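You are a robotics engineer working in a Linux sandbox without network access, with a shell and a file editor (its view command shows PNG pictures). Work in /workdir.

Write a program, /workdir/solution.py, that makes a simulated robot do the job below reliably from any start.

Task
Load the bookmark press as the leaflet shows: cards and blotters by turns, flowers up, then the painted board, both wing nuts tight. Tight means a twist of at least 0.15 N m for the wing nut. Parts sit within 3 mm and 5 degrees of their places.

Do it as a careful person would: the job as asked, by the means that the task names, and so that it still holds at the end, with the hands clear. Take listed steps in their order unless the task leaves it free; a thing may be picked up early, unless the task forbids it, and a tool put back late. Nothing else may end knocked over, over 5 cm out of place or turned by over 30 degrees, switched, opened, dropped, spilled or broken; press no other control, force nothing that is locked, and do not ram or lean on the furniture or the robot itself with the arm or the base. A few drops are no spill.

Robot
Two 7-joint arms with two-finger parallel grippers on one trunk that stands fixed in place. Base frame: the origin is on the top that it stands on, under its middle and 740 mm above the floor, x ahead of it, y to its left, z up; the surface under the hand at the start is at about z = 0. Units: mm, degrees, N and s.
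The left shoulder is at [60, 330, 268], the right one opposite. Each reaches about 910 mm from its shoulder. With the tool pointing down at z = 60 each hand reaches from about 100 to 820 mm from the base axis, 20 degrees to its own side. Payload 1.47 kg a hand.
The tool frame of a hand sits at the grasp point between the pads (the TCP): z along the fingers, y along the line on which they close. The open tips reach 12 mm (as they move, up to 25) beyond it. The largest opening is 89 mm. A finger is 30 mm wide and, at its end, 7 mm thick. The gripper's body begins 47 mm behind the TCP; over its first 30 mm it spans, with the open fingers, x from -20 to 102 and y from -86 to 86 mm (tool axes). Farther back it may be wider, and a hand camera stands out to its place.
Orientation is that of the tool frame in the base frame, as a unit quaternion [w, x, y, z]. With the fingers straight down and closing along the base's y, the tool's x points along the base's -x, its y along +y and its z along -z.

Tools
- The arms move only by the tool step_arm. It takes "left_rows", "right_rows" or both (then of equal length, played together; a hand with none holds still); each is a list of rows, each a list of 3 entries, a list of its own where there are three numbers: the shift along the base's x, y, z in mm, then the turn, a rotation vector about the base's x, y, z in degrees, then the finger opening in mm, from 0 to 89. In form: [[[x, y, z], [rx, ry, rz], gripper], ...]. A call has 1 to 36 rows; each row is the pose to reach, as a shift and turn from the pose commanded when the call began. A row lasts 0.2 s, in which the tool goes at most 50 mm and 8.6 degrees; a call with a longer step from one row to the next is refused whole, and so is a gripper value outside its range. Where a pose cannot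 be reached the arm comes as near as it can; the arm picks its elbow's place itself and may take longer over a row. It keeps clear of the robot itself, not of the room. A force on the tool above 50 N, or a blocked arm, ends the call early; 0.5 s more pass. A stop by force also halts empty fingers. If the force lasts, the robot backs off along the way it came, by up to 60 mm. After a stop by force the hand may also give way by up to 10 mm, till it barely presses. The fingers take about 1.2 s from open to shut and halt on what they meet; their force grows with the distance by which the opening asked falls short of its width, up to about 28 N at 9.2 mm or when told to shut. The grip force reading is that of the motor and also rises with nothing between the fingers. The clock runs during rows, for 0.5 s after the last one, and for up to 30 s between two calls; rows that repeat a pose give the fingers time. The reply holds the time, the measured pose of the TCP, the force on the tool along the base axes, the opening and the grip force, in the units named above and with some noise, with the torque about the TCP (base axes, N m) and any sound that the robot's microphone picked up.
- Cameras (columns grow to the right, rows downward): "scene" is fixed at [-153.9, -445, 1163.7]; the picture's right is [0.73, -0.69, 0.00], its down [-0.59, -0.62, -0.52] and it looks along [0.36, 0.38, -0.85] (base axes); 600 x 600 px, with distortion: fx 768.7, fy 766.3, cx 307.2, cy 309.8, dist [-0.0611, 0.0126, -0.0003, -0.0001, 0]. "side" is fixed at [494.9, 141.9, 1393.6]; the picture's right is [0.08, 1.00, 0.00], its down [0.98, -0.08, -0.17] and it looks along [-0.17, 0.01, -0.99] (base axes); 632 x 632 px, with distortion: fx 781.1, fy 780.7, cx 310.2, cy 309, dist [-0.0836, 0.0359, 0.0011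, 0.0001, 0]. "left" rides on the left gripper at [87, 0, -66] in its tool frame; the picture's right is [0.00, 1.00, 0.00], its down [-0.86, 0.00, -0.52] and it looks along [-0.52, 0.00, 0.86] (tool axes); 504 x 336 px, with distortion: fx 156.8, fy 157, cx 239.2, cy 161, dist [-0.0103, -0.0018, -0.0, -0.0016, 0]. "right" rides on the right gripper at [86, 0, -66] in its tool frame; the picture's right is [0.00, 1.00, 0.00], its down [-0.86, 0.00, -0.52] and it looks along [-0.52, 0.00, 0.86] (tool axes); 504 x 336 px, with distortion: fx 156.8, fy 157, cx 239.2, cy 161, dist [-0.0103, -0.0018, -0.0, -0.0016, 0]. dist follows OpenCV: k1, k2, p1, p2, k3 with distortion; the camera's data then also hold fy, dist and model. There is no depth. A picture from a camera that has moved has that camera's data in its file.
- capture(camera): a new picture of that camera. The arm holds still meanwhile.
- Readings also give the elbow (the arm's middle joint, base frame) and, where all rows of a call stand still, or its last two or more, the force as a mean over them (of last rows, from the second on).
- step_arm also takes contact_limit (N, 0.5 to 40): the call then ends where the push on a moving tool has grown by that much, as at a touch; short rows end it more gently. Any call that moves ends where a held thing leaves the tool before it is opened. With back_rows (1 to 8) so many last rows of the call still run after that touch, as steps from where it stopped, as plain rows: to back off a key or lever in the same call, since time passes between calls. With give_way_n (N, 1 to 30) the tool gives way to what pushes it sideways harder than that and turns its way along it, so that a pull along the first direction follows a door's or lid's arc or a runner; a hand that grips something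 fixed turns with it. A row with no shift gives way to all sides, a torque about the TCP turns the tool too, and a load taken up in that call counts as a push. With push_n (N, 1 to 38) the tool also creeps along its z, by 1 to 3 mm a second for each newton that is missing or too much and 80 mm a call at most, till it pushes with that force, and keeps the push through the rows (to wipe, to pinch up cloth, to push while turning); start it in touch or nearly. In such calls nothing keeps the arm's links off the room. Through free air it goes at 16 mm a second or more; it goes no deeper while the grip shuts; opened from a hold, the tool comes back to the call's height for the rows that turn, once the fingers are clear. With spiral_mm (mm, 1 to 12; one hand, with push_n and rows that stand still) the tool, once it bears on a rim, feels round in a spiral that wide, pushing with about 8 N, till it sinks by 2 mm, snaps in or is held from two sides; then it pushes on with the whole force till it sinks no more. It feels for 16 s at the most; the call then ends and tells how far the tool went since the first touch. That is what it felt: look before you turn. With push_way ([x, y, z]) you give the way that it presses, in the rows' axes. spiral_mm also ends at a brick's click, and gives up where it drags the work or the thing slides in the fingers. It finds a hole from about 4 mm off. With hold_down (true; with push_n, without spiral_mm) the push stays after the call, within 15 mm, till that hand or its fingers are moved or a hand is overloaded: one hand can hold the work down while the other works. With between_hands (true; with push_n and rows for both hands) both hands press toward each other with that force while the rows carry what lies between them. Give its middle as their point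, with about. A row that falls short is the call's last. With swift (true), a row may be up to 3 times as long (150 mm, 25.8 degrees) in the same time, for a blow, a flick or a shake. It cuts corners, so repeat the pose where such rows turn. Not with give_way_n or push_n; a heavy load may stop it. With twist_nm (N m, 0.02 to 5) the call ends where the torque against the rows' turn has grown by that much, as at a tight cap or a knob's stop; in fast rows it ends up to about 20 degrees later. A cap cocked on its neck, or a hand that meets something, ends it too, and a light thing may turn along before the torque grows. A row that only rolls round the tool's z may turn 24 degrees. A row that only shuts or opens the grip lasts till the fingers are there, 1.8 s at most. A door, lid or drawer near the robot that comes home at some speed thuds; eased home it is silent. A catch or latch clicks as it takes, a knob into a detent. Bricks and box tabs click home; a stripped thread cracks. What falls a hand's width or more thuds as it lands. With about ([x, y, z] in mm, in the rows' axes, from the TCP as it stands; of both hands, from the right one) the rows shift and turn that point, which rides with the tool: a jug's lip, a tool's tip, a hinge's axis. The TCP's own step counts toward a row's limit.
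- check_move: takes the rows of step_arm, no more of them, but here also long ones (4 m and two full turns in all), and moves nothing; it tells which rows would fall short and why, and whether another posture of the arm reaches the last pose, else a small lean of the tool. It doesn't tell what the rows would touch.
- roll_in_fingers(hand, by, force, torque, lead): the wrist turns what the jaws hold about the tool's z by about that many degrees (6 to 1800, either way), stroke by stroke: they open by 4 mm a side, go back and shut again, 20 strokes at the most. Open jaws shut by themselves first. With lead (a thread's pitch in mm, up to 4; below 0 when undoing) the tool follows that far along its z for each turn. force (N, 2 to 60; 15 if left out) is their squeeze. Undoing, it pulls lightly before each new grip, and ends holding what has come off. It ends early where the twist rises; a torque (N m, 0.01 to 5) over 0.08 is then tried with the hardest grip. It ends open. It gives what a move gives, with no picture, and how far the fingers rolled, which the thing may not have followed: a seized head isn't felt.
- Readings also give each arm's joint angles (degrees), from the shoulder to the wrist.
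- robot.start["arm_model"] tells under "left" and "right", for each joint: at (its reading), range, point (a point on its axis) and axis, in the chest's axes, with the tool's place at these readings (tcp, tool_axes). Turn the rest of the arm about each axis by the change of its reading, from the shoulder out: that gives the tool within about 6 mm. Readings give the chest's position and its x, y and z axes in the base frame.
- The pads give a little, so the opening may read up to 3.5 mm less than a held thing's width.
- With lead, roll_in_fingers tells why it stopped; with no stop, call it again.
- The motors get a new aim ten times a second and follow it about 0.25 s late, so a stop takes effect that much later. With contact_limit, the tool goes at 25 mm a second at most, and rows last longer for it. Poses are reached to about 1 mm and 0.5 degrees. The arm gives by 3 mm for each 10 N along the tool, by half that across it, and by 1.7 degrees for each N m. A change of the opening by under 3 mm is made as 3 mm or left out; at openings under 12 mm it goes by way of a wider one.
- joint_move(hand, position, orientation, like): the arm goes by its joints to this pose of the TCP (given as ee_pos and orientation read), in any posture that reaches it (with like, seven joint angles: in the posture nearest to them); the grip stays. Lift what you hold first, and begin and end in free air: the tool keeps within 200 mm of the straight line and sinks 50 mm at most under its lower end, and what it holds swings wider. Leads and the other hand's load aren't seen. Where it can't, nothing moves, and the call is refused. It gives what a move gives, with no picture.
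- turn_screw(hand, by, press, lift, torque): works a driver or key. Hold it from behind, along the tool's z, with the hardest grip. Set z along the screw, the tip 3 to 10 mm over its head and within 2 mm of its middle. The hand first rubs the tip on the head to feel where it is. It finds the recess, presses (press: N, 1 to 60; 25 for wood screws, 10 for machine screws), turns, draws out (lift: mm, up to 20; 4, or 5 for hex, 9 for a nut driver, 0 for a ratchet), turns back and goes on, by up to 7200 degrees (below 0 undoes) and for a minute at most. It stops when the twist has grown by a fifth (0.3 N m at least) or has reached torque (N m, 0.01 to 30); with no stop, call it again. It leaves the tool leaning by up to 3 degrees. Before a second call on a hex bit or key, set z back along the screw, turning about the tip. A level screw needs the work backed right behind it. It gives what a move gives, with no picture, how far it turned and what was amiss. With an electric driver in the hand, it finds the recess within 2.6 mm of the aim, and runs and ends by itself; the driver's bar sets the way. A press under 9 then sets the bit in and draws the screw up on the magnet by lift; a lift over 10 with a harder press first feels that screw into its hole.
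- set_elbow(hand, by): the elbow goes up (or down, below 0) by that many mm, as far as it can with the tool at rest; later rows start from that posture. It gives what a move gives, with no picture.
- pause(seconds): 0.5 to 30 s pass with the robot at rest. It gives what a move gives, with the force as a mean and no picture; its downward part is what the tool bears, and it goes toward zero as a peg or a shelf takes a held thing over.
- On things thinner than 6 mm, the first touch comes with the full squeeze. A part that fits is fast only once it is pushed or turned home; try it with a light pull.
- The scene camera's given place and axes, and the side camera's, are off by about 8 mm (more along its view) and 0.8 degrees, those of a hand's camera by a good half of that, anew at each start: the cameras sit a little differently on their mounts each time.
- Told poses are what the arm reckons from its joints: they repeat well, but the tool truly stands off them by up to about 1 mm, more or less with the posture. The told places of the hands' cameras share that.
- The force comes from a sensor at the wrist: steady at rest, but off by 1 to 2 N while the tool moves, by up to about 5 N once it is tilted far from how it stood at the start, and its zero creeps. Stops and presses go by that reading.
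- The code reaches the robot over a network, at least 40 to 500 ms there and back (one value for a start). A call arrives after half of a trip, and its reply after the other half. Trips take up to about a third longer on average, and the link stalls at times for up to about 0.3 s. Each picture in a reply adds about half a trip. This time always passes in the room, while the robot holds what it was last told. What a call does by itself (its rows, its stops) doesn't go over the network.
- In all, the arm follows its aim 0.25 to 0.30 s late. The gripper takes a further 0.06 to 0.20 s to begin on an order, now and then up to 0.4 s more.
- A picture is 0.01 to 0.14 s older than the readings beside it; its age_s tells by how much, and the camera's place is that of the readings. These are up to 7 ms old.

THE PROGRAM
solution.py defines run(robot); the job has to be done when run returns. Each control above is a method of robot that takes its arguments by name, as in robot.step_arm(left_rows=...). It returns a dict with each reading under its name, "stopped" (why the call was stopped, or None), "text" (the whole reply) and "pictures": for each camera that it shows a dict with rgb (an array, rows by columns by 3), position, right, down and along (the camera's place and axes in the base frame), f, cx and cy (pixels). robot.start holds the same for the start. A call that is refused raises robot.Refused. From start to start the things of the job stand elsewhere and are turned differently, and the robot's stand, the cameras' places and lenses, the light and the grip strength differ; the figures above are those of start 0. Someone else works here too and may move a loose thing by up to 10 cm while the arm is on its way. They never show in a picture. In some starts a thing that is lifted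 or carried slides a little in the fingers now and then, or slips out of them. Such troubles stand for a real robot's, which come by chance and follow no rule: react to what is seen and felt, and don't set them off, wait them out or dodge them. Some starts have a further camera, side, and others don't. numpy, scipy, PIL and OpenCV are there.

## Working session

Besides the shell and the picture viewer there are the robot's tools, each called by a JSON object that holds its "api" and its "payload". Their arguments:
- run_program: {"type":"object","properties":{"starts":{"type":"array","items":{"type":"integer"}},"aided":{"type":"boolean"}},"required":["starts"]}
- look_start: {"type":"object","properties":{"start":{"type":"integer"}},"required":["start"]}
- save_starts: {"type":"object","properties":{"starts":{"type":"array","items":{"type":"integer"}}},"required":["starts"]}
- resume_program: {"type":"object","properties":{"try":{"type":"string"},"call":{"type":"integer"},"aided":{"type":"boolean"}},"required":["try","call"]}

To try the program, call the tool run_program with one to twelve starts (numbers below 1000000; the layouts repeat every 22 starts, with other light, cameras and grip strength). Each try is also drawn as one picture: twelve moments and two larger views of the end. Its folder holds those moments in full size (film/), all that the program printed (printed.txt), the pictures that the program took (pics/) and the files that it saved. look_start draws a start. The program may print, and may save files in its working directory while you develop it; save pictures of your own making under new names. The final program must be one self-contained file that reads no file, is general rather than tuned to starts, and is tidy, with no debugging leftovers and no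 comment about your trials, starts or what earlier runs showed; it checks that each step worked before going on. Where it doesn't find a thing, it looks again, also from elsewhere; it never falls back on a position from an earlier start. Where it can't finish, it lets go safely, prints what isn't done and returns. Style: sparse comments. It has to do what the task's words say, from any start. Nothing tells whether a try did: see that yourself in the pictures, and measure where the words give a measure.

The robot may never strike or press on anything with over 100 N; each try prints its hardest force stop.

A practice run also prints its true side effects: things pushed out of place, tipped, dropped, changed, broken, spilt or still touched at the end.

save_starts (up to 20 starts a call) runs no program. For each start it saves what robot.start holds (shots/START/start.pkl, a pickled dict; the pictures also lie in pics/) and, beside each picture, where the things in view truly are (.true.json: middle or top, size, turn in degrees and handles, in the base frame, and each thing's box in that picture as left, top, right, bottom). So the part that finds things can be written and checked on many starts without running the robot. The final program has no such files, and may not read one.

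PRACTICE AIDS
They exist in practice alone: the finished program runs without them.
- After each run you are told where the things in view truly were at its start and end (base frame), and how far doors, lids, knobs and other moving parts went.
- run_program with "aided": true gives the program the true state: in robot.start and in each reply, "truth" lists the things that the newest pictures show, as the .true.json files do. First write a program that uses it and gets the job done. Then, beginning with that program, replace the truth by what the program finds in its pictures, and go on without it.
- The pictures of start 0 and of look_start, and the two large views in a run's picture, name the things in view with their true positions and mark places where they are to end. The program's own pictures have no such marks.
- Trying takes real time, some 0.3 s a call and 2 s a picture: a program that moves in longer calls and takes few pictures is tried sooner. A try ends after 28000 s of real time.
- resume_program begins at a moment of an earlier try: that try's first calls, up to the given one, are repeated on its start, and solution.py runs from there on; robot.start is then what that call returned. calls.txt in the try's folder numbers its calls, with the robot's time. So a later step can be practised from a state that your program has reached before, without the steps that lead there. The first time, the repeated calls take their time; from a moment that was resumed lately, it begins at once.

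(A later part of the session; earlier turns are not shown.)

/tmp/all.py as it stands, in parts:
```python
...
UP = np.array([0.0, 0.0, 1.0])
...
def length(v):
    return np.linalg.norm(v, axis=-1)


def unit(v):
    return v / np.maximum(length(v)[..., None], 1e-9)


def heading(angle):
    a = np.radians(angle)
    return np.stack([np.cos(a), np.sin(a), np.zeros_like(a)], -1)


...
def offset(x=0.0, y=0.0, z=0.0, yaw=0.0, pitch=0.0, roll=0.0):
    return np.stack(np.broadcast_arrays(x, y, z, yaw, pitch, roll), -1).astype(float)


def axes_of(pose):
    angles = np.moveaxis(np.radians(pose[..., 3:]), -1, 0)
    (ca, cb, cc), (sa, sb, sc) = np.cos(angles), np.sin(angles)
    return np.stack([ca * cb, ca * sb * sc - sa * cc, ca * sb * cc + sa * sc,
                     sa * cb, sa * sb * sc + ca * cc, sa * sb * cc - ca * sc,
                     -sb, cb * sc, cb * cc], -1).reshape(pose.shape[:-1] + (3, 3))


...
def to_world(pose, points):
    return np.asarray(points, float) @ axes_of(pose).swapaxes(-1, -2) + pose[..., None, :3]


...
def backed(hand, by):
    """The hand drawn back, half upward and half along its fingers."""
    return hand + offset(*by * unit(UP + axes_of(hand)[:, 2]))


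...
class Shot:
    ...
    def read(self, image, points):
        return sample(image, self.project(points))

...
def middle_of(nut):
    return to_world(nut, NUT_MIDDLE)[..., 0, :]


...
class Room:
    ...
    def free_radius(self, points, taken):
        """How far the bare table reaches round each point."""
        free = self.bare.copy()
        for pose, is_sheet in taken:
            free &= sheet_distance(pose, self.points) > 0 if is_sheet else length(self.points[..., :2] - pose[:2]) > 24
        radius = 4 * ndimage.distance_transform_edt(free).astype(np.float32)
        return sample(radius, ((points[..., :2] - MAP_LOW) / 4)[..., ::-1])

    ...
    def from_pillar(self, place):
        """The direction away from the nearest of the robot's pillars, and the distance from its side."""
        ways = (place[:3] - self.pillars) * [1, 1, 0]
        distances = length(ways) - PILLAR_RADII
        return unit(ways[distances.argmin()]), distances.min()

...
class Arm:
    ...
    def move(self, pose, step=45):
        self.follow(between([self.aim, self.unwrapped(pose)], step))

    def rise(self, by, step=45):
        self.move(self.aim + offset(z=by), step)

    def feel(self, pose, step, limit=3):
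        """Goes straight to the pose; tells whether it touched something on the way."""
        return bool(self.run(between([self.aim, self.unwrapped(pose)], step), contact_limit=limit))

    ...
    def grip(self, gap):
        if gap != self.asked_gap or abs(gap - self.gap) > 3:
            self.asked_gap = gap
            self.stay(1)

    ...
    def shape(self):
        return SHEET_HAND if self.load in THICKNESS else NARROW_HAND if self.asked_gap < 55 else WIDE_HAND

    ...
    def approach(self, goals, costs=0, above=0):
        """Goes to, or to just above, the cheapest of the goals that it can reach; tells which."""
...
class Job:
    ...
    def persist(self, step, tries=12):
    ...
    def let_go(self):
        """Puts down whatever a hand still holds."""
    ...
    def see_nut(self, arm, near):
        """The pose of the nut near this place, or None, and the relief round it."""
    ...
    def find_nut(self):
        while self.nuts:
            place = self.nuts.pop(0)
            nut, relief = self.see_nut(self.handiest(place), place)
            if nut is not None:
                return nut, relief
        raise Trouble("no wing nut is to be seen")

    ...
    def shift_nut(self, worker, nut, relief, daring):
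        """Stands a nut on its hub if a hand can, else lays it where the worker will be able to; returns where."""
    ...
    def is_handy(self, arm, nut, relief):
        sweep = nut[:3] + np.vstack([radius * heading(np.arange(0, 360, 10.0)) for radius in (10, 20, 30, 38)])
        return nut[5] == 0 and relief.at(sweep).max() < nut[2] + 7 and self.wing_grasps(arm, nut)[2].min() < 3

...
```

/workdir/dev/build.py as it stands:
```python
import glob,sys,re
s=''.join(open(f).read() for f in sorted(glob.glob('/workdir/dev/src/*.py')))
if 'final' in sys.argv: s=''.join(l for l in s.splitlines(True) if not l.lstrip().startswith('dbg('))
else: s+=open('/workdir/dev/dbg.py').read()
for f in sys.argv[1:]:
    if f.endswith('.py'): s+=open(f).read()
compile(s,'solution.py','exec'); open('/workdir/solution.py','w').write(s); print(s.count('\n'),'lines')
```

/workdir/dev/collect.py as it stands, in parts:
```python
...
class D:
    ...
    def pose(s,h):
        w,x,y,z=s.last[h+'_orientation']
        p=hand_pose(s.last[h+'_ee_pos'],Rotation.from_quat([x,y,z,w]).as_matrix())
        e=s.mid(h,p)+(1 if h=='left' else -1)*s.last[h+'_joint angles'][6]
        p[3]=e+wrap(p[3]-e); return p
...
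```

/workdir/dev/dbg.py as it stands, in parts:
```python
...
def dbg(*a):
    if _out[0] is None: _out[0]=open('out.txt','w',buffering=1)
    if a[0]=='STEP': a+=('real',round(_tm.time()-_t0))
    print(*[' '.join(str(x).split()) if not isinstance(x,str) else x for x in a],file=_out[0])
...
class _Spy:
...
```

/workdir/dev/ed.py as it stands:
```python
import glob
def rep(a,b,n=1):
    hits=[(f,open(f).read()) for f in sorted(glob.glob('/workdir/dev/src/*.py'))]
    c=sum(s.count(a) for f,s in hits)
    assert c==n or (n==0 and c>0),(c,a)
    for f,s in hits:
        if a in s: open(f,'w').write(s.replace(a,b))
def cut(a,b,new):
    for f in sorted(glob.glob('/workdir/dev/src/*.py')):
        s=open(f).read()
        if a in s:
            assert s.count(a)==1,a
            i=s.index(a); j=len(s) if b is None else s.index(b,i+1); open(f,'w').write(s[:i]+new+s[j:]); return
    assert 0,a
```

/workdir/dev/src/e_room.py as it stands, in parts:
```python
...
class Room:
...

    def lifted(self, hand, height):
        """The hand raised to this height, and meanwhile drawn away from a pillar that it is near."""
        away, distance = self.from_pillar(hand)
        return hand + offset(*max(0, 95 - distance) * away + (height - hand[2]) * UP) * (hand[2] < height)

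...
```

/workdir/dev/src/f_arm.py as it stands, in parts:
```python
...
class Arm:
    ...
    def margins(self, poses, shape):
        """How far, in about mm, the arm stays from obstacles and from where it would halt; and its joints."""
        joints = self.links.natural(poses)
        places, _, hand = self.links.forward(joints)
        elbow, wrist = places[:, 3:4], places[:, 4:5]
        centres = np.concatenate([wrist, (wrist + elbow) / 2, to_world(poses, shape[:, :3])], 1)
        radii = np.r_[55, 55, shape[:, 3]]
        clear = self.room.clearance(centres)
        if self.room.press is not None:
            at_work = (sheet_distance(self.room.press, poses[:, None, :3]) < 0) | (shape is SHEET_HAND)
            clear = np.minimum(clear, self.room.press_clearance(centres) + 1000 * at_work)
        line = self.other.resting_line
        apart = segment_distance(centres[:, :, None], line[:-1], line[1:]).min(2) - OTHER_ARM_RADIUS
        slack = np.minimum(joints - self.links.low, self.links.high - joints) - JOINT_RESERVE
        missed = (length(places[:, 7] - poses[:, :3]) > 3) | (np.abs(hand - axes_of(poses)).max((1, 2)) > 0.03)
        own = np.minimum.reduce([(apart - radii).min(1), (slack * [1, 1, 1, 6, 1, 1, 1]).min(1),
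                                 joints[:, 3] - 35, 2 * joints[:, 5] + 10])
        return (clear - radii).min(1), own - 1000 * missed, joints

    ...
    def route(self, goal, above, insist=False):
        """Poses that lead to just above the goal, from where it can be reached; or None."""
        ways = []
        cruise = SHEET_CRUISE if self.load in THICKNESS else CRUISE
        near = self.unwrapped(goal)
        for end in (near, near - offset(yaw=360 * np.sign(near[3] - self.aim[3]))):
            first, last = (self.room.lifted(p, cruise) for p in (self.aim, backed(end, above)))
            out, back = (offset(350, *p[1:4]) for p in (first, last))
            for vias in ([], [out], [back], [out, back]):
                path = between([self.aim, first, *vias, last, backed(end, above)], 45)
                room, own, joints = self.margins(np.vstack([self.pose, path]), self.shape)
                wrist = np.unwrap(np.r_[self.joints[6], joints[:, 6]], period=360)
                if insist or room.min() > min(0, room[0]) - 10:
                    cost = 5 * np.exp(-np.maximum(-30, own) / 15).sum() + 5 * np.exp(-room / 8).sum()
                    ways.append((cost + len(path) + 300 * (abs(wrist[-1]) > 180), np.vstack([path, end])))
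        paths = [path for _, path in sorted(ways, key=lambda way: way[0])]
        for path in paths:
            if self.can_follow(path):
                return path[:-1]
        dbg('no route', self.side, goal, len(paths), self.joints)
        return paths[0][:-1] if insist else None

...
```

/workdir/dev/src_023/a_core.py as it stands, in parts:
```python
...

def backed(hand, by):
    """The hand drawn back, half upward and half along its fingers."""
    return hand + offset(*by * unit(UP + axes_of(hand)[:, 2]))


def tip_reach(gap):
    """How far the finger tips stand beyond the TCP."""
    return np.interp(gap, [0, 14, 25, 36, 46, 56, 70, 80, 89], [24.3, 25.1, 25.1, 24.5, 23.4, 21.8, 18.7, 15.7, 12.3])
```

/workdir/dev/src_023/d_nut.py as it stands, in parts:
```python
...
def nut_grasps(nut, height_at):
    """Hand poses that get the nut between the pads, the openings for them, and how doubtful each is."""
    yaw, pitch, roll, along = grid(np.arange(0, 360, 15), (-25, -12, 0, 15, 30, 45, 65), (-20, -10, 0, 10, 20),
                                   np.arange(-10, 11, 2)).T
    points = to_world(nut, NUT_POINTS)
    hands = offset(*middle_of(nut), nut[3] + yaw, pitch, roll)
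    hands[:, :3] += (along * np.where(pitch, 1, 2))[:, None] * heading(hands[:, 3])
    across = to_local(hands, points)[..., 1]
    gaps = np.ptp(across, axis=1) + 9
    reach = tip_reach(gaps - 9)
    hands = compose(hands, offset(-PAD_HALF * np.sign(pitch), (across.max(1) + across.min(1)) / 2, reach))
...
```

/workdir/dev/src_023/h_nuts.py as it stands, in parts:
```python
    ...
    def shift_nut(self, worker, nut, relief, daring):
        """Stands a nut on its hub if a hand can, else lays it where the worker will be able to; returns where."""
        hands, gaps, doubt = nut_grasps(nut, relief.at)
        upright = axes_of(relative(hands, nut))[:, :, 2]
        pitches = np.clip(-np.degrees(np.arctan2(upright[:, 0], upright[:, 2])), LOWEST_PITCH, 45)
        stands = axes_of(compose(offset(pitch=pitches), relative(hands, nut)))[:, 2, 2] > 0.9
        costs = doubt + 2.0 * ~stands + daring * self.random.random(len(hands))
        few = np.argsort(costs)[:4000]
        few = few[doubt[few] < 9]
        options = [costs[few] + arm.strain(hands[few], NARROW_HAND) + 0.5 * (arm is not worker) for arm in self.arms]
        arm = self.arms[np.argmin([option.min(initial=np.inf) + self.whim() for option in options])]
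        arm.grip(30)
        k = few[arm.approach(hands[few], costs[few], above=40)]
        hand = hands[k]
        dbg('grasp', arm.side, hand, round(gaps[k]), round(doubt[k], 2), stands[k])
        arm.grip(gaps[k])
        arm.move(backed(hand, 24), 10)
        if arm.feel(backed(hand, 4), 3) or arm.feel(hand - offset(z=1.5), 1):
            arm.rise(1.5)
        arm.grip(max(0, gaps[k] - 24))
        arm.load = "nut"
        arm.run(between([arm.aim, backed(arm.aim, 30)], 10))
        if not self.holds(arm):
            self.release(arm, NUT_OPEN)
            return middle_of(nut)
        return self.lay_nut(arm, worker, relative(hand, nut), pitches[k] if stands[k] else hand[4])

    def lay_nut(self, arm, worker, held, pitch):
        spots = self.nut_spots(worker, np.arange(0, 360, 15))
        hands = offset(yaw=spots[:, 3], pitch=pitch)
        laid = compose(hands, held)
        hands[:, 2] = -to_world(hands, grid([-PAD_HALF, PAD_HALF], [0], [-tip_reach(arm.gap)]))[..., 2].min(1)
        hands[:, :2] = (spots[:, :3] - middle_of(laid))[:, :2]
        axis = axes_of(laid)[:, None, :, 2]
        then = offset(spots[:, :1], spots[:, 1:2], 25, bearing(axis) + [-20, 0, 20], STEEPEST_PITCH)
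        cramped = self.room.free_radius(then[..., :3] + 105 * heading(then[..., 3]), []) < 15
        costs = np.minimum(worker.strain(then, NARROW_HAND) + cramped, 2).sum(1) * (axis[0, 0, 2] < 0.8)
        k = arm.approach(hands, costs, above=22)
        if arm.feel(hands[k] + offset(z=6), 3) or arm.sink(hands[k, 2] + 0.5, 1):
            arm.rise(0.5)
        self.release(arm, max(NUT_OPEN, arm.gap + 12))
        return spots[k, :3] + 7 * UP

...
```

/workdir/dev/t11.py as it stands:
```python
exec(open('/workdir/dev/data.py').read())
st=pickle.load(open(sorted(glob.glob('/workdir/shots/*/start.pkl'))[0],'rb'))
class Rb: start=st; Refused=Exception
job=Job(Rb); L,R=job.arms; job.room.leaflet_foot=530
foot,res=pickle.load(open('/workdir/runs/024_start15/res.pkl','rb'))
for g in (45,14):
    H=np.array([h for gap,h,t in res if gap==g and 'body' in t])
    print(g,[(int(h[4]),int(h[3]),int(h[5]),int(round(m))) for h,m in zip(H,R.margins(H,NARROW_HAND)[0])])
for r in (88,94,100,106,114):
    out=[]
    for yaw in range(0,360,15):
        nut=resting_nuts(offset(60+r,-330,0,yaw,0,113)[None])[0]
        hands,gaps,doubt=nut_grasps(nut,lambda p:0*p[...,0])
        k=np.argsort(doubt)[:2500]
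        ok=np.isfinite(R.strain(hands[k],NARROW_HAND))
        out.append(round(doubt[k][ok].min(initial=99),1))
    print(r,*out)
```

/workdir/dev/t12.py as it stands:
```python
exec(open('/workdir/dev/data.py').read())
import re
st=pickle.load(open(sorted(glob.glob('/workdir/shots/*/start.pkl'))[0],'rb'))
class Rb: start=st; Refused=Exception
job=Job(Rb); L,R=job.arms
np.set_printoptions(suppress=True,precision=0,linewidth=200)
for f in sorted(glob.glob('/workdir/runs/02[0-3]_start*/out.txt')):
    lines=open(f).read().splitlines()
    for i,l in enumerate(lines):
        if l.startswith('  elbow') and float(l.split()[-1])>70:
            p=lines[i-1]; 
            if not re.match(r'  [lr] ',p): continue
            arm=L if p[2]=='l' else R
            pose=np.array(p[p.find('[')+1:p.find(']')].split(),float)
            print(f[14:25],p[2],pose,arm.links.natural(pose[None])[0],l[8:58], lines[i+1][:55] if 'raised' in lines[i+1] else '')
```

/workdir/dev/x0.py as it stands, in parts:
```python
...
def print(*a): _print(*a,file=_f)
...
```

```bash
cd /workdir && sed -i 's/02\[0-3\]_start/02[23]_start/' dev/t12.py && python dev/t12.py | tail -40
```

```text
022_start7/ l [ 276.   84.  130. -100.    0.    0.] [ 49. -19.   0. 154.  -1.  45. 129.] [-23. -52.4 68.5 149.4 52.3 67.7 87.7] 100.1011984   raised [ 22.9 -21.3 26.3 153.4 12.5 46.5 118.8] [ 276
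022_start7/ l [ 276.   85.  130. -100.    1.    0.] [ 49. -19.   0. 154.  -1.  46. 130.] [-23.4 -52.5 68.7 149.2 52.1 68. 88. ] 100.7427622   raised [ 21.5 -21.5 27.9 153.4 13.1 46.5 118.8] [276.
022_start8/ l [ 120.    7.   75. -160.    0.    0.] [ 79. -10.   0. 157.  -0.  33. 100.] [ -0.1 -61.4 81.2 150.8 67.9 69.1 50.9] 150.403959   raised [ 36.8 -13.9 45.4 156.5 17.2 34.5 87. ] [ 119.
022_start8/ r [106. -42.  74. 160.   0.   0.] [ 81. -18.   0. 164.  -1.  34. 102.] [ 8.5 -66.2 77.5 157.5 68.8 72.5 51.8] 166.4147938   raised [ 53.6 -19.9 30.8 163.3 17.1 35.4 88.7] [106.3
022_start8/ r [106. -42.  75. 160.  -0.   0.] [ 81. -18.  -0. 164.   0.  34. 101.] [ 8.3 -65.8 77.2 157.5 68.9 72.6 51.4] 164.1808575   raised [ 55.5 -19.7 28.5 163.5 16.9 35. 88.7] [105.7 
022_start8/ r [106. -42.  75. 160.   0.  -0.] [ 81. -18.   0. 164.  -0.  34. 101.] [ 8.4 -66.2 77.4 157.5 69.1 72.7 51.5] 166.3051028   raised [ 52.2 -20.3 32.4 163.2 18.3 35.6 88. ] [105.6
022_start8/ r [106. -42.  75. 160.   0.   0.] [ 81. -18.   0. 164.  -0.  34. 101.] [ 8.1 -66.5 77.4 157.3 68.8 73.1 51.5] 167.7206520   raised [ 51.8 -20.4 32.8 163.3 18.9 35.6 87.4] [105.8
022_start8/ r [106. -42.  75. 160.   0.   0.] [ 81. -18.   0. 164.  -1.  34. 102.] [ 8.7 -65.8 77.3 157.5 68.5 72.2 52. ] 164.3572891   raised [ 52.2 -20.3 32.4 163.3 18.6 35.4 87.7] [105.5
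022_start9/ r [119. -80. 191. 140.   0.  -0.] [ 77. -43.   0. 159.  -0.  64. 117.] [ 12.2 -71.7 50.1 154.5 46.7 88.6 71.4] 126.624026   raised [ 59.5 -44.5 15.9 158.6 12. 65.3 105.8] [118.9
022_start9/ l [ 124.  -95.  128. -173.    0.   -0.] [ 81.   1.   0. 134.  -0.  46.  88.] [-14.7 -50.7 85.8 129.1 55.4 69.5 47.8] 103.604326   raised [-13.7 -9.4 94.3 133.4 13.1 46.7 77.9] [ 123.5
022_start9/ r [ 123.  -97.  129. -174.   -0.    0.] [ 75. -41.  -0. 169.   0.  53.  68.] [ 17.8 -68.4 56.4 164. 52.4 78. 25. ] 120.72975612   raised [ 60.1 -42.3 15.8 168.2 13.5 53.8 57.4] [ 124.
022_start9/ r [ 125.  -96.  131. -173.   -0.    0.] [ 74. -41.  -0. 168.   0.  53.  68.] [ 17.4 -68.1 56.4 163.6 52.1 77.9 24.7] 119.948826   raised [ 18.2 -67.2 56. 163.7 51.5 77. 25.4] [ 124.7 
022_start9/ r [ 126. -141.  130.  167.    0.   -0.] [ 71. -56.   0. 175.  -0.  61.  84.] [ 22. -78.7 50.2 170.9 49.3 84.3 42. ] 117.0048335   raised [ 57.8 -57.1 15.5 174.7 14.6 62.3 72.4] [ 125.
022_start9/ r [ 125.  -97.  150. -173.   -0.    0.] [ 74. -43.  -0. 166.   0.  58.  68.] [ 15.8 -71. 53.5 161.6 49.9 82.5 23.9] 124.1757157   raised [ 60. -44.6 15.1 165.8 12.4 58.7 57.6] [ 124.9
022_start9/ l [ 169. -260.   66.   19.   65.   -0.] [  56.   51.    4.   86.   62.   78. -136.] [ 15.5 77. 64.5 89.9 0.6 55.8 -104.2] 101.15840062   raised [ 44.7 52.4 20.2 86.8 50.9 70.9 -131.7] [ 169.
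022_start9/ l [ 296. -210.   75. -120.   -0.   -0.] [ 66.  33.   0.  98.   0.  49. 127.] [-65.7 -56. 114.9 94.2 54.8 67.1 95.5] 72.32175655   raised [-96.1 -34.7 159.2 97.5 15.1 50.6 117.3] [ 296
023_start11 l [ 188.  142.  190. -160.    0.    0.] [ 56. -51.   0. 163.  -0.  68.  76.] [ -5.5 -77.6 46.3 158.8 44.9 92.4 29.9] 126.149416   raised [ 43. -52.1 11.6 162.9 9.8 68.9 66.9] [ 188. 1
023_start12 l [ 216.   94.  190. -120.    0.   -0.] [ 57. -36.   0. 155.  -0.  61. 116.] [-16.4 -73.3 55.3 150. 51.9 91.5 67.8] 155.1339056   raised [ 38.7 -37.6 16.4 155. 11.3 62. 106.4] [ 216.2
023_start14 l [ 227.  135.  190. -120.   -0.   -0.] [ 49. -43.  -0. 159.   0.  64. 109.] [-16.2 -72.3 50.6 154.4 47.5 89.5 63.2] 129.744650   raised [ 34.5 -43.9 13.5 158.8 10.6 64.7 99.6] [ 227.
023_start14 l [ 206.  126.  110. -100.    0.    0.] [ 55. -35.   0. 169.  -0.  46. 135.] [ 3.5 -55.4 55.9 165.3 48.9 64.3 97.2] 79.02988545   raised [ 40.8 -36.1 16. 168.6 12.8 47.1 125. ] [ 206.
023_start14 r [ 570. -217.   59. -104.   65.   -0.] [  -7.   32.   -2.  120.   83.   67. -149.] [ -72.2 70.6 67.3 126.3 7.3 24.2 -106.1] 141.52153   raised [ -25.7 33.5 18.4 120.1 75.4 57.6 -147.3] [ 57
023_start14 l [ 257.  104.  110. -100.    0.    0.] [ 49. -23.   0. 161.  -0.  42. 129.] [-18.2 -55.1 67.8 155.8 55.8 66.6 86.2] 106.565694   raised [ 25.8 -24.5 24.8 160.1 14.8 43.2 117.6] [ 257
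023_start14 r [444. 201.  59. -91.  65.  -0.] [  34.   39.   12.  107.  112.   40. -149.] [ -12. 79.6 71.5 115.2 23.8 -11.4 -107.2] 157.3543   raised [ 20.2 43.3 29. 106.1 107.8 30.9 -153.3] [443.
023_start15 l [ 68. 486.  75. 140.  20.  -0.] [-100.  -39.   -4.  176.   11.   59. -150.] [ -56.1 -63.1 -63.8 173.9 -40.3 71.5 -110. ] 107.5   raised [ -91.5 -40.3 -15.1 176.7 3.1 58.5 -143.7] [ 6
023_start15 r [ 222. -341.   75.  -60.   20.   -0.] [ -17.  -38.   -4.  176.   12.   58. -148.] [ 28.8 -63.6 -65.6 173.2 -41.6 70.9 -105.7] 113.62   raised [ -5.5 -39.4 -18.5 176.1 1.6 57.2 -139.4] [ 22
023_start15 r [ 214. -342.   75.  -60.   20.   -0.] [ -18.  -41.   -4.  177.   12.   60. -148.] [ 20.8 -58.6 -57.9 175.4 -34.7 67.6 -112.9] 79.728   raised [ -8.5 -41.8 -16.6 177.3 1.9 58.7 -140.8] [ 21
023_start17 l [ 235.  172.  191. -140.    0.   -0.] [ 42. -48.   0. 162.  -0.  67.  82.] [-12.5 -68.4 43.8 158.4 40. 84.7 42.5] 90.60292395   raised [ 28. -49.8 12.7 161.5 10.3 68. 72.4] [ 235.2 
023_start20 l [ 139. -223.   62.   67.   65.   -1.] [  80.   26.  -10.  131.  127.   52. -157.] [ 6.6 71.2 59.4 138. -21.8 -27.9 -63.2] 172.759360 
023_start20 l [ 149. -235.   64.   56.   65.   -0.] [  68.   29.   -2.  123.  108.   53. -151.] [ 0.4 77.6 64.4 130.1 -27.8 -5.8 -66.6] 189.123531   raised [ 15.9 48.5 57.7 121.5 92.2 20.1 -158.8] [ 149
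023_start20 r [ 149. -216.   73.    0.   20.   -0.] [  38.  -42.   -3.  178.   11.   61. -151.] [ 76.7 -60.6 -58.2 176.3 -36.1 70.1 -115.4] 83.910   raised [ 47.7 -43.5 -16.4 178.4 0.6 60.3 -143.5] [ 14
023_start20 l [ 147. -233.   64.   66.   65.   -2.] [  77.   27.   -7.  128.  125.   50. -156.] [ 11.2 66.2 53. 133.3 -37.1 -28.1 -45. ] 149.49206 
023_start20 l [ 148. -234.   63.   65.   65.   -2.] [  76.   27.   -6.  128.  125.   51. -156.] [ 10.7 67.2 53.2 132.8 -38.2 -27.4 -45.3] 152.9609 
023_start20 l [ 148. -234.   62.   65.   66.   -1.] [  75.   27.   -6.  128.  124.   51. -156.] [ 9.1 68.8 54.5 132.8 -37.8 -25.7 -47.3] 158.98910 
023_start20 r [325.  77. 110. -40.   0.  -0.] [ 57.  12.  -0. 123.   0.  45. -83.] [-13.4 46.1 80.5 118.9 -52.3 63.8 -47.6] 78.708326   raised [ 18.4 15.9 40. 122.1 -14. 46.7 -73.1] [324.7 
023_start6/ l [ 237.  125.  130. -159.    0.    0.] [ 49. -33.   0. 164.  -0.  49.  70.] [ -4.1 -52.5 54.2 160.6 45.1 65. 33.8] 71.66213910   raised [ 32.9 -34.3 17.5 163.7 12.8 50. 59.8] [ 236.9
023_start6/ r [ 570. -233.   58. -104.   65.   -0.] [  -9.   33.   -2.  119.   80.   68. -149.] [ -67.3 58.5 61.9 124. 31.7 30.7 -124. ] 86.562277   raised [ -27.7 33.9 18.4 119.5 73.2 58.5 -147. ] [ 57
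023_start7/ l [ 248.   94.  190. -120.   -0.   -0.] [ 51. -31.  -0. 152.   0.  59. 111.] [-18.9 -63.3 56.3 147.7 48.5 83.7 67.9] 119.870282   raised [ 32.4 -32.8 17.5 151.8 11.1 60.3 101.8] [ 248
023_start7/ l [ 279.   90.  110. -100.   -0.    0.] [ 48. -17.  -0. 156.   0.  41. 127.] [-22.8 -47.9 70.3 151.8 52.9 61.6 87. ] 85.8177104   raised [ 16.4 -20. 32.5 155.6 16. 42.3 115. ] [ 278.9
023_start7/ l [ 276.   90.  110. -100.   -0.   -0.] [ 48. -17.  -0. 156.   0.  41. 128.] [-22.7 -48.1 70.6 151.8 52.7 62. 87.9] 86.85680075   raised [ 16.6 -20.2 32.7 155.6 15.8 42.8 116.1] [276.
023_start7/ r [ 89. -70.  75. 160.  -0.   0.] [ 84. -25.  -0. 169.  -0.  35. 104.] [ 25.3 -51.4 67.7 164.7 58.1 58.4 62. ] 89.7272634   raised [ 64.5 -26.4 23.3 169. 17.1 36.7 91.7] [ 88.7 
```

```bash
cd /workdir && python - <<'EOF'
exec(open('/workdir/dev/ed.py').read())
rep('''        centres = np.concatenate([wrist, (wrist + elbow) / 2, to_world(poses, shape[:, :3])], 1)
        radii = np.r_[55, 55, shape[:, 3]]
''','''        # the arm picks its own posture, so the wrist of a tilted hand may hang below it
        hanging = to_world(poses, [[0, 0, 247]]) - 76 * length(hand[:, None, None, :2, 2]) * UP
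        centres = np.concatenate([wrist, (wrist + elbow) / 2, hanging, to_world(poses, shape[:, :3])], 1)
        radii = np.r_[55, 55, 50, shape[:, 3]]
''')
rep('''joints[:, 3] - 35, 2 * joints[:, 5] + 10])''','''joints[:, 3] - 35, 194 - 2 * np.abs(joints[:, 4]), 2 * joints[:, 5] + 10])''')
rep('''            arm.rise(1.5)
        arm.grip(max(0, gaps[k] - 24))
''','''            arm.rise(1.5)
        if doubt[k] + daring > 2.4 and self.room.from_pillar(nut)[1] < 40:
            return self.sweep_nut(arm, middle_of(nut))
        arm.grip(max(0, gaps[k] - 24))
''')
rep('''    def lay_nut(self''','''    def sweep_nut(self, arm, place):
        """Pushes the nut between the open fingers away from a pillar; returns about where to."""
        shifts = 50 * heading(arm.pose[3] + np.array([-90, 90])) + 18 * self.room.from_pillar(place)[0]
        start = arm.pose
        arm.rise(1.5)
        arm.feel(arm.aim + offset(*shifts[self.room.free_radius(place + shifts, []).argmax()]), 4, 6)
        place = place + 0.85 * (arm.pose - start)[:3]
        arm.move(backed(arm.aim, 30), 10)
        return place

    def lay_nut(self''')
EOF
cat > dev/x3.py <<'EOF'


def run(robot):
    robot = _Spy(robot)
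    job = Job(robot)
    L, R = job.arms
    job.persist(job.ready_press)
    job.nuts.sort(key=lambda p: min(length(p[:2] - [153, -346]), length(p[:2] - [123, -255])))
    nut, relief = job.find_nut()
    force = robot.start['pictures']['right']['f'] * 100 % 2 < 1
    for attempt in range(6):
        try:
            place = job.shift_nut(R, nut, relief, 0.5 * max(0, attempt - 1) + 0.8 * (force and attempt == 0))
        except Trouble as t:
            dbg('TROUBLE', t); job.let_go(); place = middle_of(nut)
        nut, relief = job.see_nut(R, place)
        if nut is None or job.is_handy(R, nut, relief):
            break
    print(force, attempt, nut)
EOF
python dev/build.py dev/x3.py
```

```text
1762 lines
```

{"api": "run_program", "payload": {"starts": [15,20,37,42,59,64], "aided": true}}

```text
start 15: the program ran to its end; ended at 214 s after 152 calls; force stops 0; side effects: none; picture: runs/026_start15/film.png
truly, at the start (base frame, mm): press base middle [388.0, -115.0, 25.0], turned -149.0 degrees; corrugated card middle [196.0, 136.0, 20.0], turned -95.0 degrees; daisy blotter middle [293.0, -430.0, 19.0], turned -90.0 degrees; corrugated card middle [282.0, 128.0, 20.0], turned -95.0 degrees; fern blotter middle [379.0, -430.0, 19.0], turned -90.0 degrees; corrugated card middle [368.0, 120.0, 20.0], turned -95.0 degrees; painted board middle [406.0, -452.0, 26.0], turned 102.0 degrees; wing nut middle [153.0, -346.0, 5.0], turned 10.0 degrees; wing nut middle [363.0, -635.0, 5.0], turned 23.0 degrees; bookmark press leaflet middle [625.0, -166.0, 133.0], turned -91.0 degrees; card tray middle [282.0, 128.0, 9.0], turned -95.0 degrees; blotter tray middle [355.0, -430.0, 9.0], turned -90.0 degrees
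truly, at the end (base frame, mm): press base middle [388.0, -115.0, 25.0], turned -149.0 degrees; corrugated card middle [196.0, 136.0, 20.0], turned -95.0 degrees; daisy blotter middle [293.0, -430.0, 19.0], turned -90.0 degrees; corrugated card middle [282.0, 128.0, 20.0], turned -95.0 degrees; fern blotter middle [379.0, -430.0, 19.0], turned -90.0 degrees; corrugated card middle [368.0, 120.0, 20.0], turned -95.0 degrees; painted board middle [406.0, -452.0, 26.0], turned 102.0 degrees; wing nut middle [153.0, -346.0, 5.0], turned 10.0 degrees; wing nut middle [363.0, -635.0, 5.0], turned 23.0 degrees; blotter tray middle [355.0, -430.0, 9.0], turned -90.0 degrees
True 0 None

start 20: the program ran to its end; ended at 201 s after 130 calls; force stops 0; side effects: none; picture: runs/026_start20/film.png
truly, at the start (base frame, mm): press base middle [289.0, 62.0, 25.0], turned 15.0 degrees; corrugated card middle [223.0, 298.0, 20.0], turned -87.0 degrees; daisy blotter middle [293.0, -230.0, 19.0], turned -90.0 degrees; corrugated card middle [309.0, 302.0, 20.0], turned -87.0 degrees; fern blotter middle [379.0, -230.0, 19.0], turned -90.0 degrees; corrugated card middle [395.0, 305.0, 20.0], turned -87.0 degrees; painted board middle [427.0, -243.0, 26.0], turned 77.0 degrees; wing nut middle [35.0, -84.0, 5.0], turned -103.0 degrees; wing nut middle [123.0, -255.0, 5.0], turned 8.0 degrees; bookmark press leaflet middle [627.0, 62.0, 133.0], turned -91.0 degrees; blotter tray middle [355.0, -230.0, 9.0], turned -90.0 degrees
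truly, at the end (base frame, mm): press base middle [289.0, 62.0, 25.0], turned 15.0 degrees; corrugated card middle [223.0, 298.0, 20.0], turned -87.0 degrees; daisy blotter middle [293.0, -230.0, 19.0], turned -90.0 degrees; corrugated card middle [309.0, 302.0, 20.0], turned -87.0 degrees; fern blotter middle [379.0, -230.0, 19.0], turned -90.0 degrees; corrugated card middle [395.0, 305.0, 20.0], turned -87.0 degrees; painted board middle [427.0, -243.0, 26.0], turned 77.0 degrees; wing nut middle [35.0, -84.0, 5.0], turned -103.0 degrees; wing nut middle [111.0, -257.0, 5.0], turned 27.0 degrees; blotter tray middle [355.0, -230.0, 9.0], turned -90.0 degrees; card tray middle [309.0, 302.0, 9.0], turned -87.0 degrees
True 0 None

start 37: the program ran to its end; ended at 233 s after 141 calls; force stops 0; side effects: none; picture: runs/026_start37/film.png
truly, at the start (base frame, mm): press base middle [388.0, -115.0, 25.0], turned -149.0 degrees; corrugated card middle [196.0, 136.0, 20.0], turned -95.0 degrees; daisy blotter middle [293.0, -430.0, 19.0], turned -90.0 degrees; corrugated card middle [282.0, 128.0, 20.0], turned -95.0 degrees; fern blotter middle [379.0, -430.0, 19.0], turned -90.0 degrees; corrugated card middle [368.0, 120.0, 20.0], turned -95.0 degrees; painted board middle [406.0, -452.0, 26.0], turned 102.0 degrees; wing nut middle [153.0, -346.0, 5.0], turned 10.0 degrees; wing nut middle [363.0, -635.0, 5.0], turned 23.0 degrees; blotter tray middle [355.0, -430.0, 9.0], turned -90.0 degrees; bookmark press leaflet middle [625.0, -166.0, 133.0], turned -91.0 degrees; card tray middle [282.0, 128.0, 9.0], turned -95.0 degrees
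truly, at the end (base frame, mm): press base middle [388.0, -115.0, 25.0], turned -149.0 degrees; corrugated card middle [196.0, 136.0, 20.0], turned -95.0 degrees; daisy blotter middle [293.0, -430.0, 19.0], turned -90.0 degrees; corrugated card middle [282.0, 128.0, 20.0], turned -95.0 degrees; fern blotter middle [379.0, -430.0, 19.0], turned -90.0 degrees; corrugated card middle [368.0, 120.0, 20.0], turned -95.0 degrees; painted board middle [406.0, -452.0, 26.0], turned 102.0 degrees; wing nut middle [153.0, -346.0, 5.0], turned 10.0 degrees; wing nut middle [363.0, -635.0, 5.0], turned 23.0 degrees; blotter tray middle [355.0, -430.0, 9.0], turned -90.0 degrees
True 0 None

start 42: the program ran to its end; ended at 225 s after 132 calls; force stops 0; side effects: none; picture: runs/026_start42/film.png
truly, at the start (base frame, mm): press base middle [289.0, 62.0, 25.0], turned 15.0 degrees; corrugated card middle [223.0, 298.0, 20.0], turned -87.0 degrees; daisy blotter middle [293.0, -230.0, 19.0], turned -90.0 degrees; corrugated card middle [309.0, 302.0, 20.0], turned -87.0 degrees; fern blotter middle [379.0, -230.0, 19.0], turned -90.0 degrees; corrugated card middle [395.0, 305.0, 20.0], turned -87.0 degrees; painted board middle [427.0, -243.0, 26.0], turned 77.0 degrees; wing nut middle [35.0, -84.0, 5.0], turned -103.0 degrees; wing nut middle [123.0, -255.0, 5.0], turned 8.0 degrees; bookmark press leaflet middle [627.0, 62.0, 133.0], turned -91.0 degrees; blotter tray middle [355.0, -230.0, 9.0], turned -90.0 degrees
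truly, at the end (base frame, mm): press base middle [289.0, 62.0, 25.0], turned 15.0 degrees; corrugated card middle [223.0, 298.0, 20.0], turned -87.0 degrees; daisy blotter middle [293.0, -230.0, 19.0], turned -90.0 degrees; corrugated card middle [309.0, 302.0, 20.0], turned -87.0 degrees; fern blotter middle [379.0, -230.0, 19.0], turned -90.0 degrees; corrugated card middle [395.0, 305.0, 20.0], turned -87.0 degrees; painted board middle [427.0, -243.0, 26.0], turned 77.0 degrees; wing nut middle [35.0, -84.0, 5.0], turned -103.0 degrees; wing nut middle [114.0, -255.0, 5.0], turned 35.0 degrees; blotter tray middle [355.0, -230.0, 9.0], turned -90.0 degrees; card tray middle [309.0, 302.0, 9.0], turned -87.0 degrees
True 0 None

start 59: the program ran to its end; ended at 245 s after 152 calls; force stops 0; side effects: none; picture: runs/026_start59/film.png
truly, at the start (base frame, mm): press base middle [388.0, -115.0, 25.0], turned -149.0 degrees; corrugated card middle [196.0, 136.0, 20.0], turned -95.0 degrees; daisy blotter middle [293.0, -430.0, 19.0], turned -90.0 degrees; corrugated card middle [282.0, 128.0, 20.0], turned -95.0 degrees; fern blotter middle [379.0, -430.0, 19.0], turned -90.0 degrees; corrugated card middle [367.0, 120.0, 20.0], turned -95.0 degrees; painted board middle [406.0, -452.0, 26.0], turned 102.0 degrees; wing nut middle [153.0, -346.0, 5.0], turned 10.0 degrees; wing nut middle [363.0, -634.0, 5.0], turned 23.0 degrees; blotter tray middle [355.0, -430.0, 9.0], turned -90.0 degrees; bookmark press leaflet middle [625.0, -166.0, 133.0], turned -91.0 degrees; card tray middle [282.0, 128.0, 9.0], turned -95.0 degrees
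truly, at the end (base frame, mm): press base middle [388.0, -115.0, 25.0], turned -149.0 degrees; corrugated card middle [196.0, 136.0, 20.0], turned -95.0 degrees; daisy blotter middle [293.0, -430.0, 19.0], turned -90.0 degrees; corrugated card middle [282.0, 128.0, 20.0], turned -95.0 degrees; fern blotter middle [379.0, -430.0, 19.0], turned -90.0 degrees; corrugated card middle [367.0, 120.0, 20.0], turned -95.0 degrees; painted board middle [406.0, -452.0, 26.0], turned 102.0 degrees; wing nut middle [153.0, -346.0, 5.0], turned 10.0 degrees; wing nut middle [363.0, -634.0, 5.0], turned 23.0 degrees; blotter tray middle [355.0, -430.0, 9.0], turned -90.0 degrees
True 0 None

start 64: the program ran to its end; ended at 243 s after 131 calls; force stops 0; side effects: none; picture: runs/026_start64/film.png
truly, at the start (base frame, mm): press base middle [289.0, 62.0, 25.0], turned 15.0 degrees; corrugated card middle [223.0, 298.0, 20.0], turned -87.0 degrees; daisy blotter middle [293.0, -230.0, 19.0], turned -90.0 degrees; corrugated card middle [309.0, 302.0, 20.0], turned -87.0 degrees; fern blotter middle [379.0, -230.0, 19.0], turned -90.0 degrees; corrugated card middle [395.0, 305.0, 20.0], turned -87.0 degrees; painted board middle [427.0, -243.0, 26.0], turned 77.0 degrees; wing nut middle [35.0, -84.0, 5.0], turned -103.0 degrees; wing nut middle [123.0, -255.0, 5.0], turned 8.0 degrees; bookmark press leaflet middle [627.0, 62.0, 133.0], turned -91.0 degrees; blotter tray middle [355.0, -230.0, 9.0], turned -90.0 degrees; card tray middle [309.0, 302.0, 9.0], turned -87.0 degrees
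truly, at the end (base frame, mm): press base middle [289.0, 62.0, 25.0], turned 15.0 degrees; corrugated card middle [223.0, 298.0, 20.0], turned -87.0 degrees; daisy blotter middle [293.0, -230.0, 19.0], turned -90.0 degrees; corrugated card middle [309.0, 302.0, 20.0], turned -87.0 degrees; fern blotter middle [379.0, -230.0, 19.0], turned -90.0 degrees; corrugated card middle [395.0, 305.0, 20.0], turned -87.0 degrees; painted board middle [427.0, -243.0, 26.0], turned 77.0 degrees; wing nut middle [35.0, -84.0, 5.0], turned -103.0 degrees; wing nut middle [112.0, -257.0, 5.0], turned 29.0 degrees; blotter tray middle [355.0, -230.0, 9.0], turned -90.0 degrees; card tray middle [309.0, 302.0, 9.0], turned -87.0 degrees
True 0 None
```

```bash
cd /workdir && python dev/build.py && for s in 15 20 37 42 59 64; do echo == $s; grep '^nut\|^grasp r\|^grasp l\|TROUBLE\|no route\|out of reach' runs/026_start$s/out.txt | cut -c1-170 | tail -14; done
```

```text
1743 lines
== 15
nut right [ 158. -344. 7.] [ 151.52 -338.04 8.61 9.66 0. 113. ] [ 152.91 -346.21 5.09] 0.57 0.0 ('T', [153.0, -346.0, 5.0], 10.0, 113)
no route right [ 154.58 -352.56 33.57 174.66 -25. -10. ] 7 [ -4.8 -38.7 -19. 175.6 1.6 56.8 -139.2]
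no route right [ 163.84 -355.56 34.2 9.66 45. 20. ] 5 [ -4.8 -38.7 -19. 175.6 1.6 56.8 -139.2]
no route right [ 158.27 -350.49 29.9 159.66 -25. 0. ] 7 [ -4.8 -38.7 -19. 175.6 1.6 56.8 -139.2]
grasp right [ 166.48 -352.21 32.29 -35.34 45. -10. ] 37 5.0 False
  r 184.5 [ 172.9 -354.3 47.3 -35.61 44.92 -9.96] 36.8 [-0.8, 1.1, -1.4] 0.08 {'contact_limit': 3}  ['right hand out of reach, approached as far as the arm can']
  r 186.0 [ 173. -354.4 47.4 -35.61 44.92 -9.96] 36.8 [-0.6, 1.1, -1.6] 0.09 {'contact_limit': 3}  ['right hand out of reach, approached as far as the arm can']
nut right [ 142.79 -383.36 5.86] [ 141.72 -364.72 0. 84.57 0. 0. ] [ 141.72 -364.72 9. ] -0.01 0.16 ('T', [153.0, -346.0, 5.0], 10.0, 113)
== 20
nut right [ 118. -254. 7.] [ 121.45 -247.57 8.61 9.02 0. 113. ] [ 122.75 -255.75 5.09] 0.27 0.0 ('T', [123.0, -255.0, 5.0], 8.0, 113)
grasp left [ 125.19 -254.17 29.55 -110.98 -25. 0. ] 43 2.94 False
nut right [ 94.11 -229.57 8.32] [ 105.86 -247.86 0. 29.24 0. 0. ] [ 105.86 -247.86 9. ] -0.0 0.0 ('T', [111.0, -257.0, 5.0], 27.0, 113)
== 37
nut right [ 158. -346. 7.] [ 151.64 -338.55 8.61 9.07 0. 113. ] [ 152.95 -346.74 5.09] 0.56 0.0 ('T', [153.0, -346.0, 5.0], 10.0, 113)
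no route right [ 154.56 -353.1 33.57 174.07 -25. -10. ] 7 [ -5.9 -38.3 -17.9 175.5 2.3 56.9 -140.3]
no route right [ 161.85 -356.01 34.2 9.07 45. 20. ] 5 [ -5.9 -38.3 -17.9 175.5 2.3 56.9 -140.3]
grasp right [ 164.72 -351.91 32.29 -35.93 45. -10. ] 37 3.87 False
  r 201.3 [ 172.7 -354.6 51. -36.14 45.11 -9.87] 37.5 [-0.1, -0.1, 0.2] -0.01 {'contact_limit': 3}  ['right hand out of reach, approached as far as the arm can']
  r 202.9 [ 172.7 -354.6 51. -36.14 45.11 -9.87] 37.5 [0.0, 0.0, 0.2] -0.01 {'contact_limit': 3}  ['right hand out of reach, approached as far as the arm can']
nut right [ 142.83 -383.46 5.86] [ 128.92 -365.35 0. 35.83 0. 0. ] [ 128.92 -365.35 9. ] -0.01 0.06 ('T', [153.0, -346.0, 5.0], 10.0, 113)
== 42
nut right [ 134. -248. 7.] [ 121.46 -248.51 8.61 10.22 0. 113. ] [ 122.93 -256.67 5.09] 0.29 0.0 ('T', [123.0, -255.0, 5.0], 8.0, 113)
grasp left [ 127.27 -254.29 29.72 -124.78 -25. 0. ] 40 3.68 False
nut right [ 98.7 -220.54 7.98] [ 113. -232.47 0. 74.2 0. 0. ] [ 113. -232.47 9. ] -0.08 0.02 ('T', [114.0, -255.0, 5.0], 35.0, 113)
== 59
nut right [ 156. -344. 7.] [ 151.52 -338.49 8.61 9.39 0. 113. ] [ 152.87 -346.67 5.09] 0.58 0.0 ('T', [153.0, -346.0, 5.0], 10.0, 113)
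no route right [ 154.52 -353.03 33.57 174.39 -25. -10. ] 7 [ -5.6 -38.8 -18.5 175.8 2.2 57. -140.1]
no route right [ 161.82 -355.9 34.2 9.39 45. 20. ] 5 [ -5.6 -38.8 -18.5 175.8 2.2 57. -140.1]
no route right [ 158.21 -350.97 29.9 159.39 -25. 0. ] 7 [ -5.6 -38.8 -18.5 175.8 2.2 57. -140.1]
grasp right [ 166.42 -352.73 32.29 -35.61 45. -10. ] 37 5.0 False
  r 212.3 [ 171.9 -355.2 47.6 -35.55 44.95 -9.82] 37.6 [0.6, -0.6, 0.0] -0.05 {'contact_limit': 3}  ['right hand out of reach, approached as far as the arm can']
  r 213.9 [ 172. -355.2 47.7 -35.52 44.85 -9.77] 37.6 [0.6, -0.5, 0.1] -0.04 {'contact_limit': 3}  ['right hand out of reach, approached as far as the arm can']
nut right [ 143.78 -383.81 5.86] [ 124.25 -362.21 8.61 71.04 0. 113. ] [ 132.08 -364.9 5.09] -0.0 0.07 ('T', [153.0, -346.0, 5.0], 10.0, 113)
== 64
nut right [ 134. -250. 7.] [ 121.74 -247.08 8.61 8.82 0. 113. ] [ 123.01 -255.27 5.09] 0.33 0.0 ('T', [123.0, -255.0, 5.0], 8.0, 113)
grasp left [ 125.46 -253.7 29.55 -111.18 -25. 0. ] 43 2.94 False
nut right [ 94.2 -228.58 8.49] [ 105.57 -244.63 0. 162.93 0. 0. ] [ 105.57 -244.63 9. ] -0.03 0.0 ('T', [112.0, -257.0, 5.0], 29.0, 113)
```

```bash
cd /workdir && python - <<'EOF'
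exec(open('/workdir/dev/ed.py').read())
cut('def backed(hand, by):','def tip_reach','')
rep('''    def lifted(self''','''    def backed(self, hand, by):
        """The hand drawn back, half upward and half along its fingers; more flatly from under a pillar's bulge."""
        _, across, along = axes_of(hand).T
        way = UP + along + 1.4 * unit(along * [1, 1, 0]) * (along[2] < 0.97 and self.from_pillar(hand)[1] < 55)
        return hand + offset(*by * unit(way - (way @ across) * across))

    def lifted(self''')
rep("(self.aim, backed(end, above)))","(self.aim, short))")
rep("            first, last = (self.room.lifted","            short = self.room.backed(end, above)\n            first, last = (self.room.lifted")
rep("last, backed(end, above)]","last, short]")
rep("arm.move(backed(hand, 24), 10)","arm.move(self.room.backed(hand, 24), 10)")
rep("arm.feel(backed(hand, 4), 3)","arm.feel(self.room.backed(hand, 4), 3)")
rep("[arm.aim, backed(arm.aim, 30)]","[arm.aim, self.room.backed(arm.aim, 40)]")
cut('    def sweep_nut(self','    def lay_nut(self','')
rep('''        if doubt[k] + daring > 2.4 and self.room.from_pillar(nut)[1] < 40:
            return self.sweep_nut(arm, middle_of(nut))
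''','')
rep("costs = doubt + 2.0 * ~stands + daring","costs = 1.5 * doubt + 2.5 * ~stands + daring")
rep("(-25, -12, 0, 15, 30, 45, 65)","(-27, -20, -10, 0, 15, 30, 45, 55, 65)")
rep('''        arm.grip(30)
        k = few[arm.approach(hands[few], costs[few], above=40)]''','''        arm.grip(38)
        k = few[arm.approach(hands[few], costs[few], above=45)]''')
rep("np.argsort(costs)[:4000]","np.argsort(costs)[:5000]")
EOF
sed -i 's/force = robot.*/force = False/' dev/x3.py; python dev/build.py dev/x3.py; python dev/t11.py | tail -5
```

```text
1752 lines
88 2.5 1.7 1.7 1.7 1.3 0.1 0.1 0.1 1.3 1.7 1.7 1.7 2.5 3.3 2.5 2.4 2.2 2.3 0.3 2.3 2.2 2.4 2.5 3.3
94 1.7 1.7 1.7 1.3 0.1 0.1 0.1 0.1 0.1 1.3 1.7 1.7 1.7 1.8 2.3 2.2 1.8 0.3 0.1 0.3 1.8 2.2 2.3 1.8
100 1.7 1.7 1.3 0.1 0.1 0.1 0.1 0.1 0.1 0.1 1.3 1.7 1.7 1.7 1.8 1.8 0.3 0.1 0.1 0.1 0.3 1.8 1.8 1.7
106 1.7 0.1 0.1 0.1 0.1 0.1 0.1 0.1 0.1 0.1 0.1 0.1 1.7 1.7 0.1 0.1 0.1 0.1 0.1 0.1 0.1 0.1 0.1 1.7
114 1.3 0.1 0.1 0.1 0.1 0.1 0.1 0.1 0.1 0.1 0.1 0.1 1.3 0.1 0.1 0.1 0.1 0.1 0.1 0.1 0.1 0.1 0.1 0.1
```

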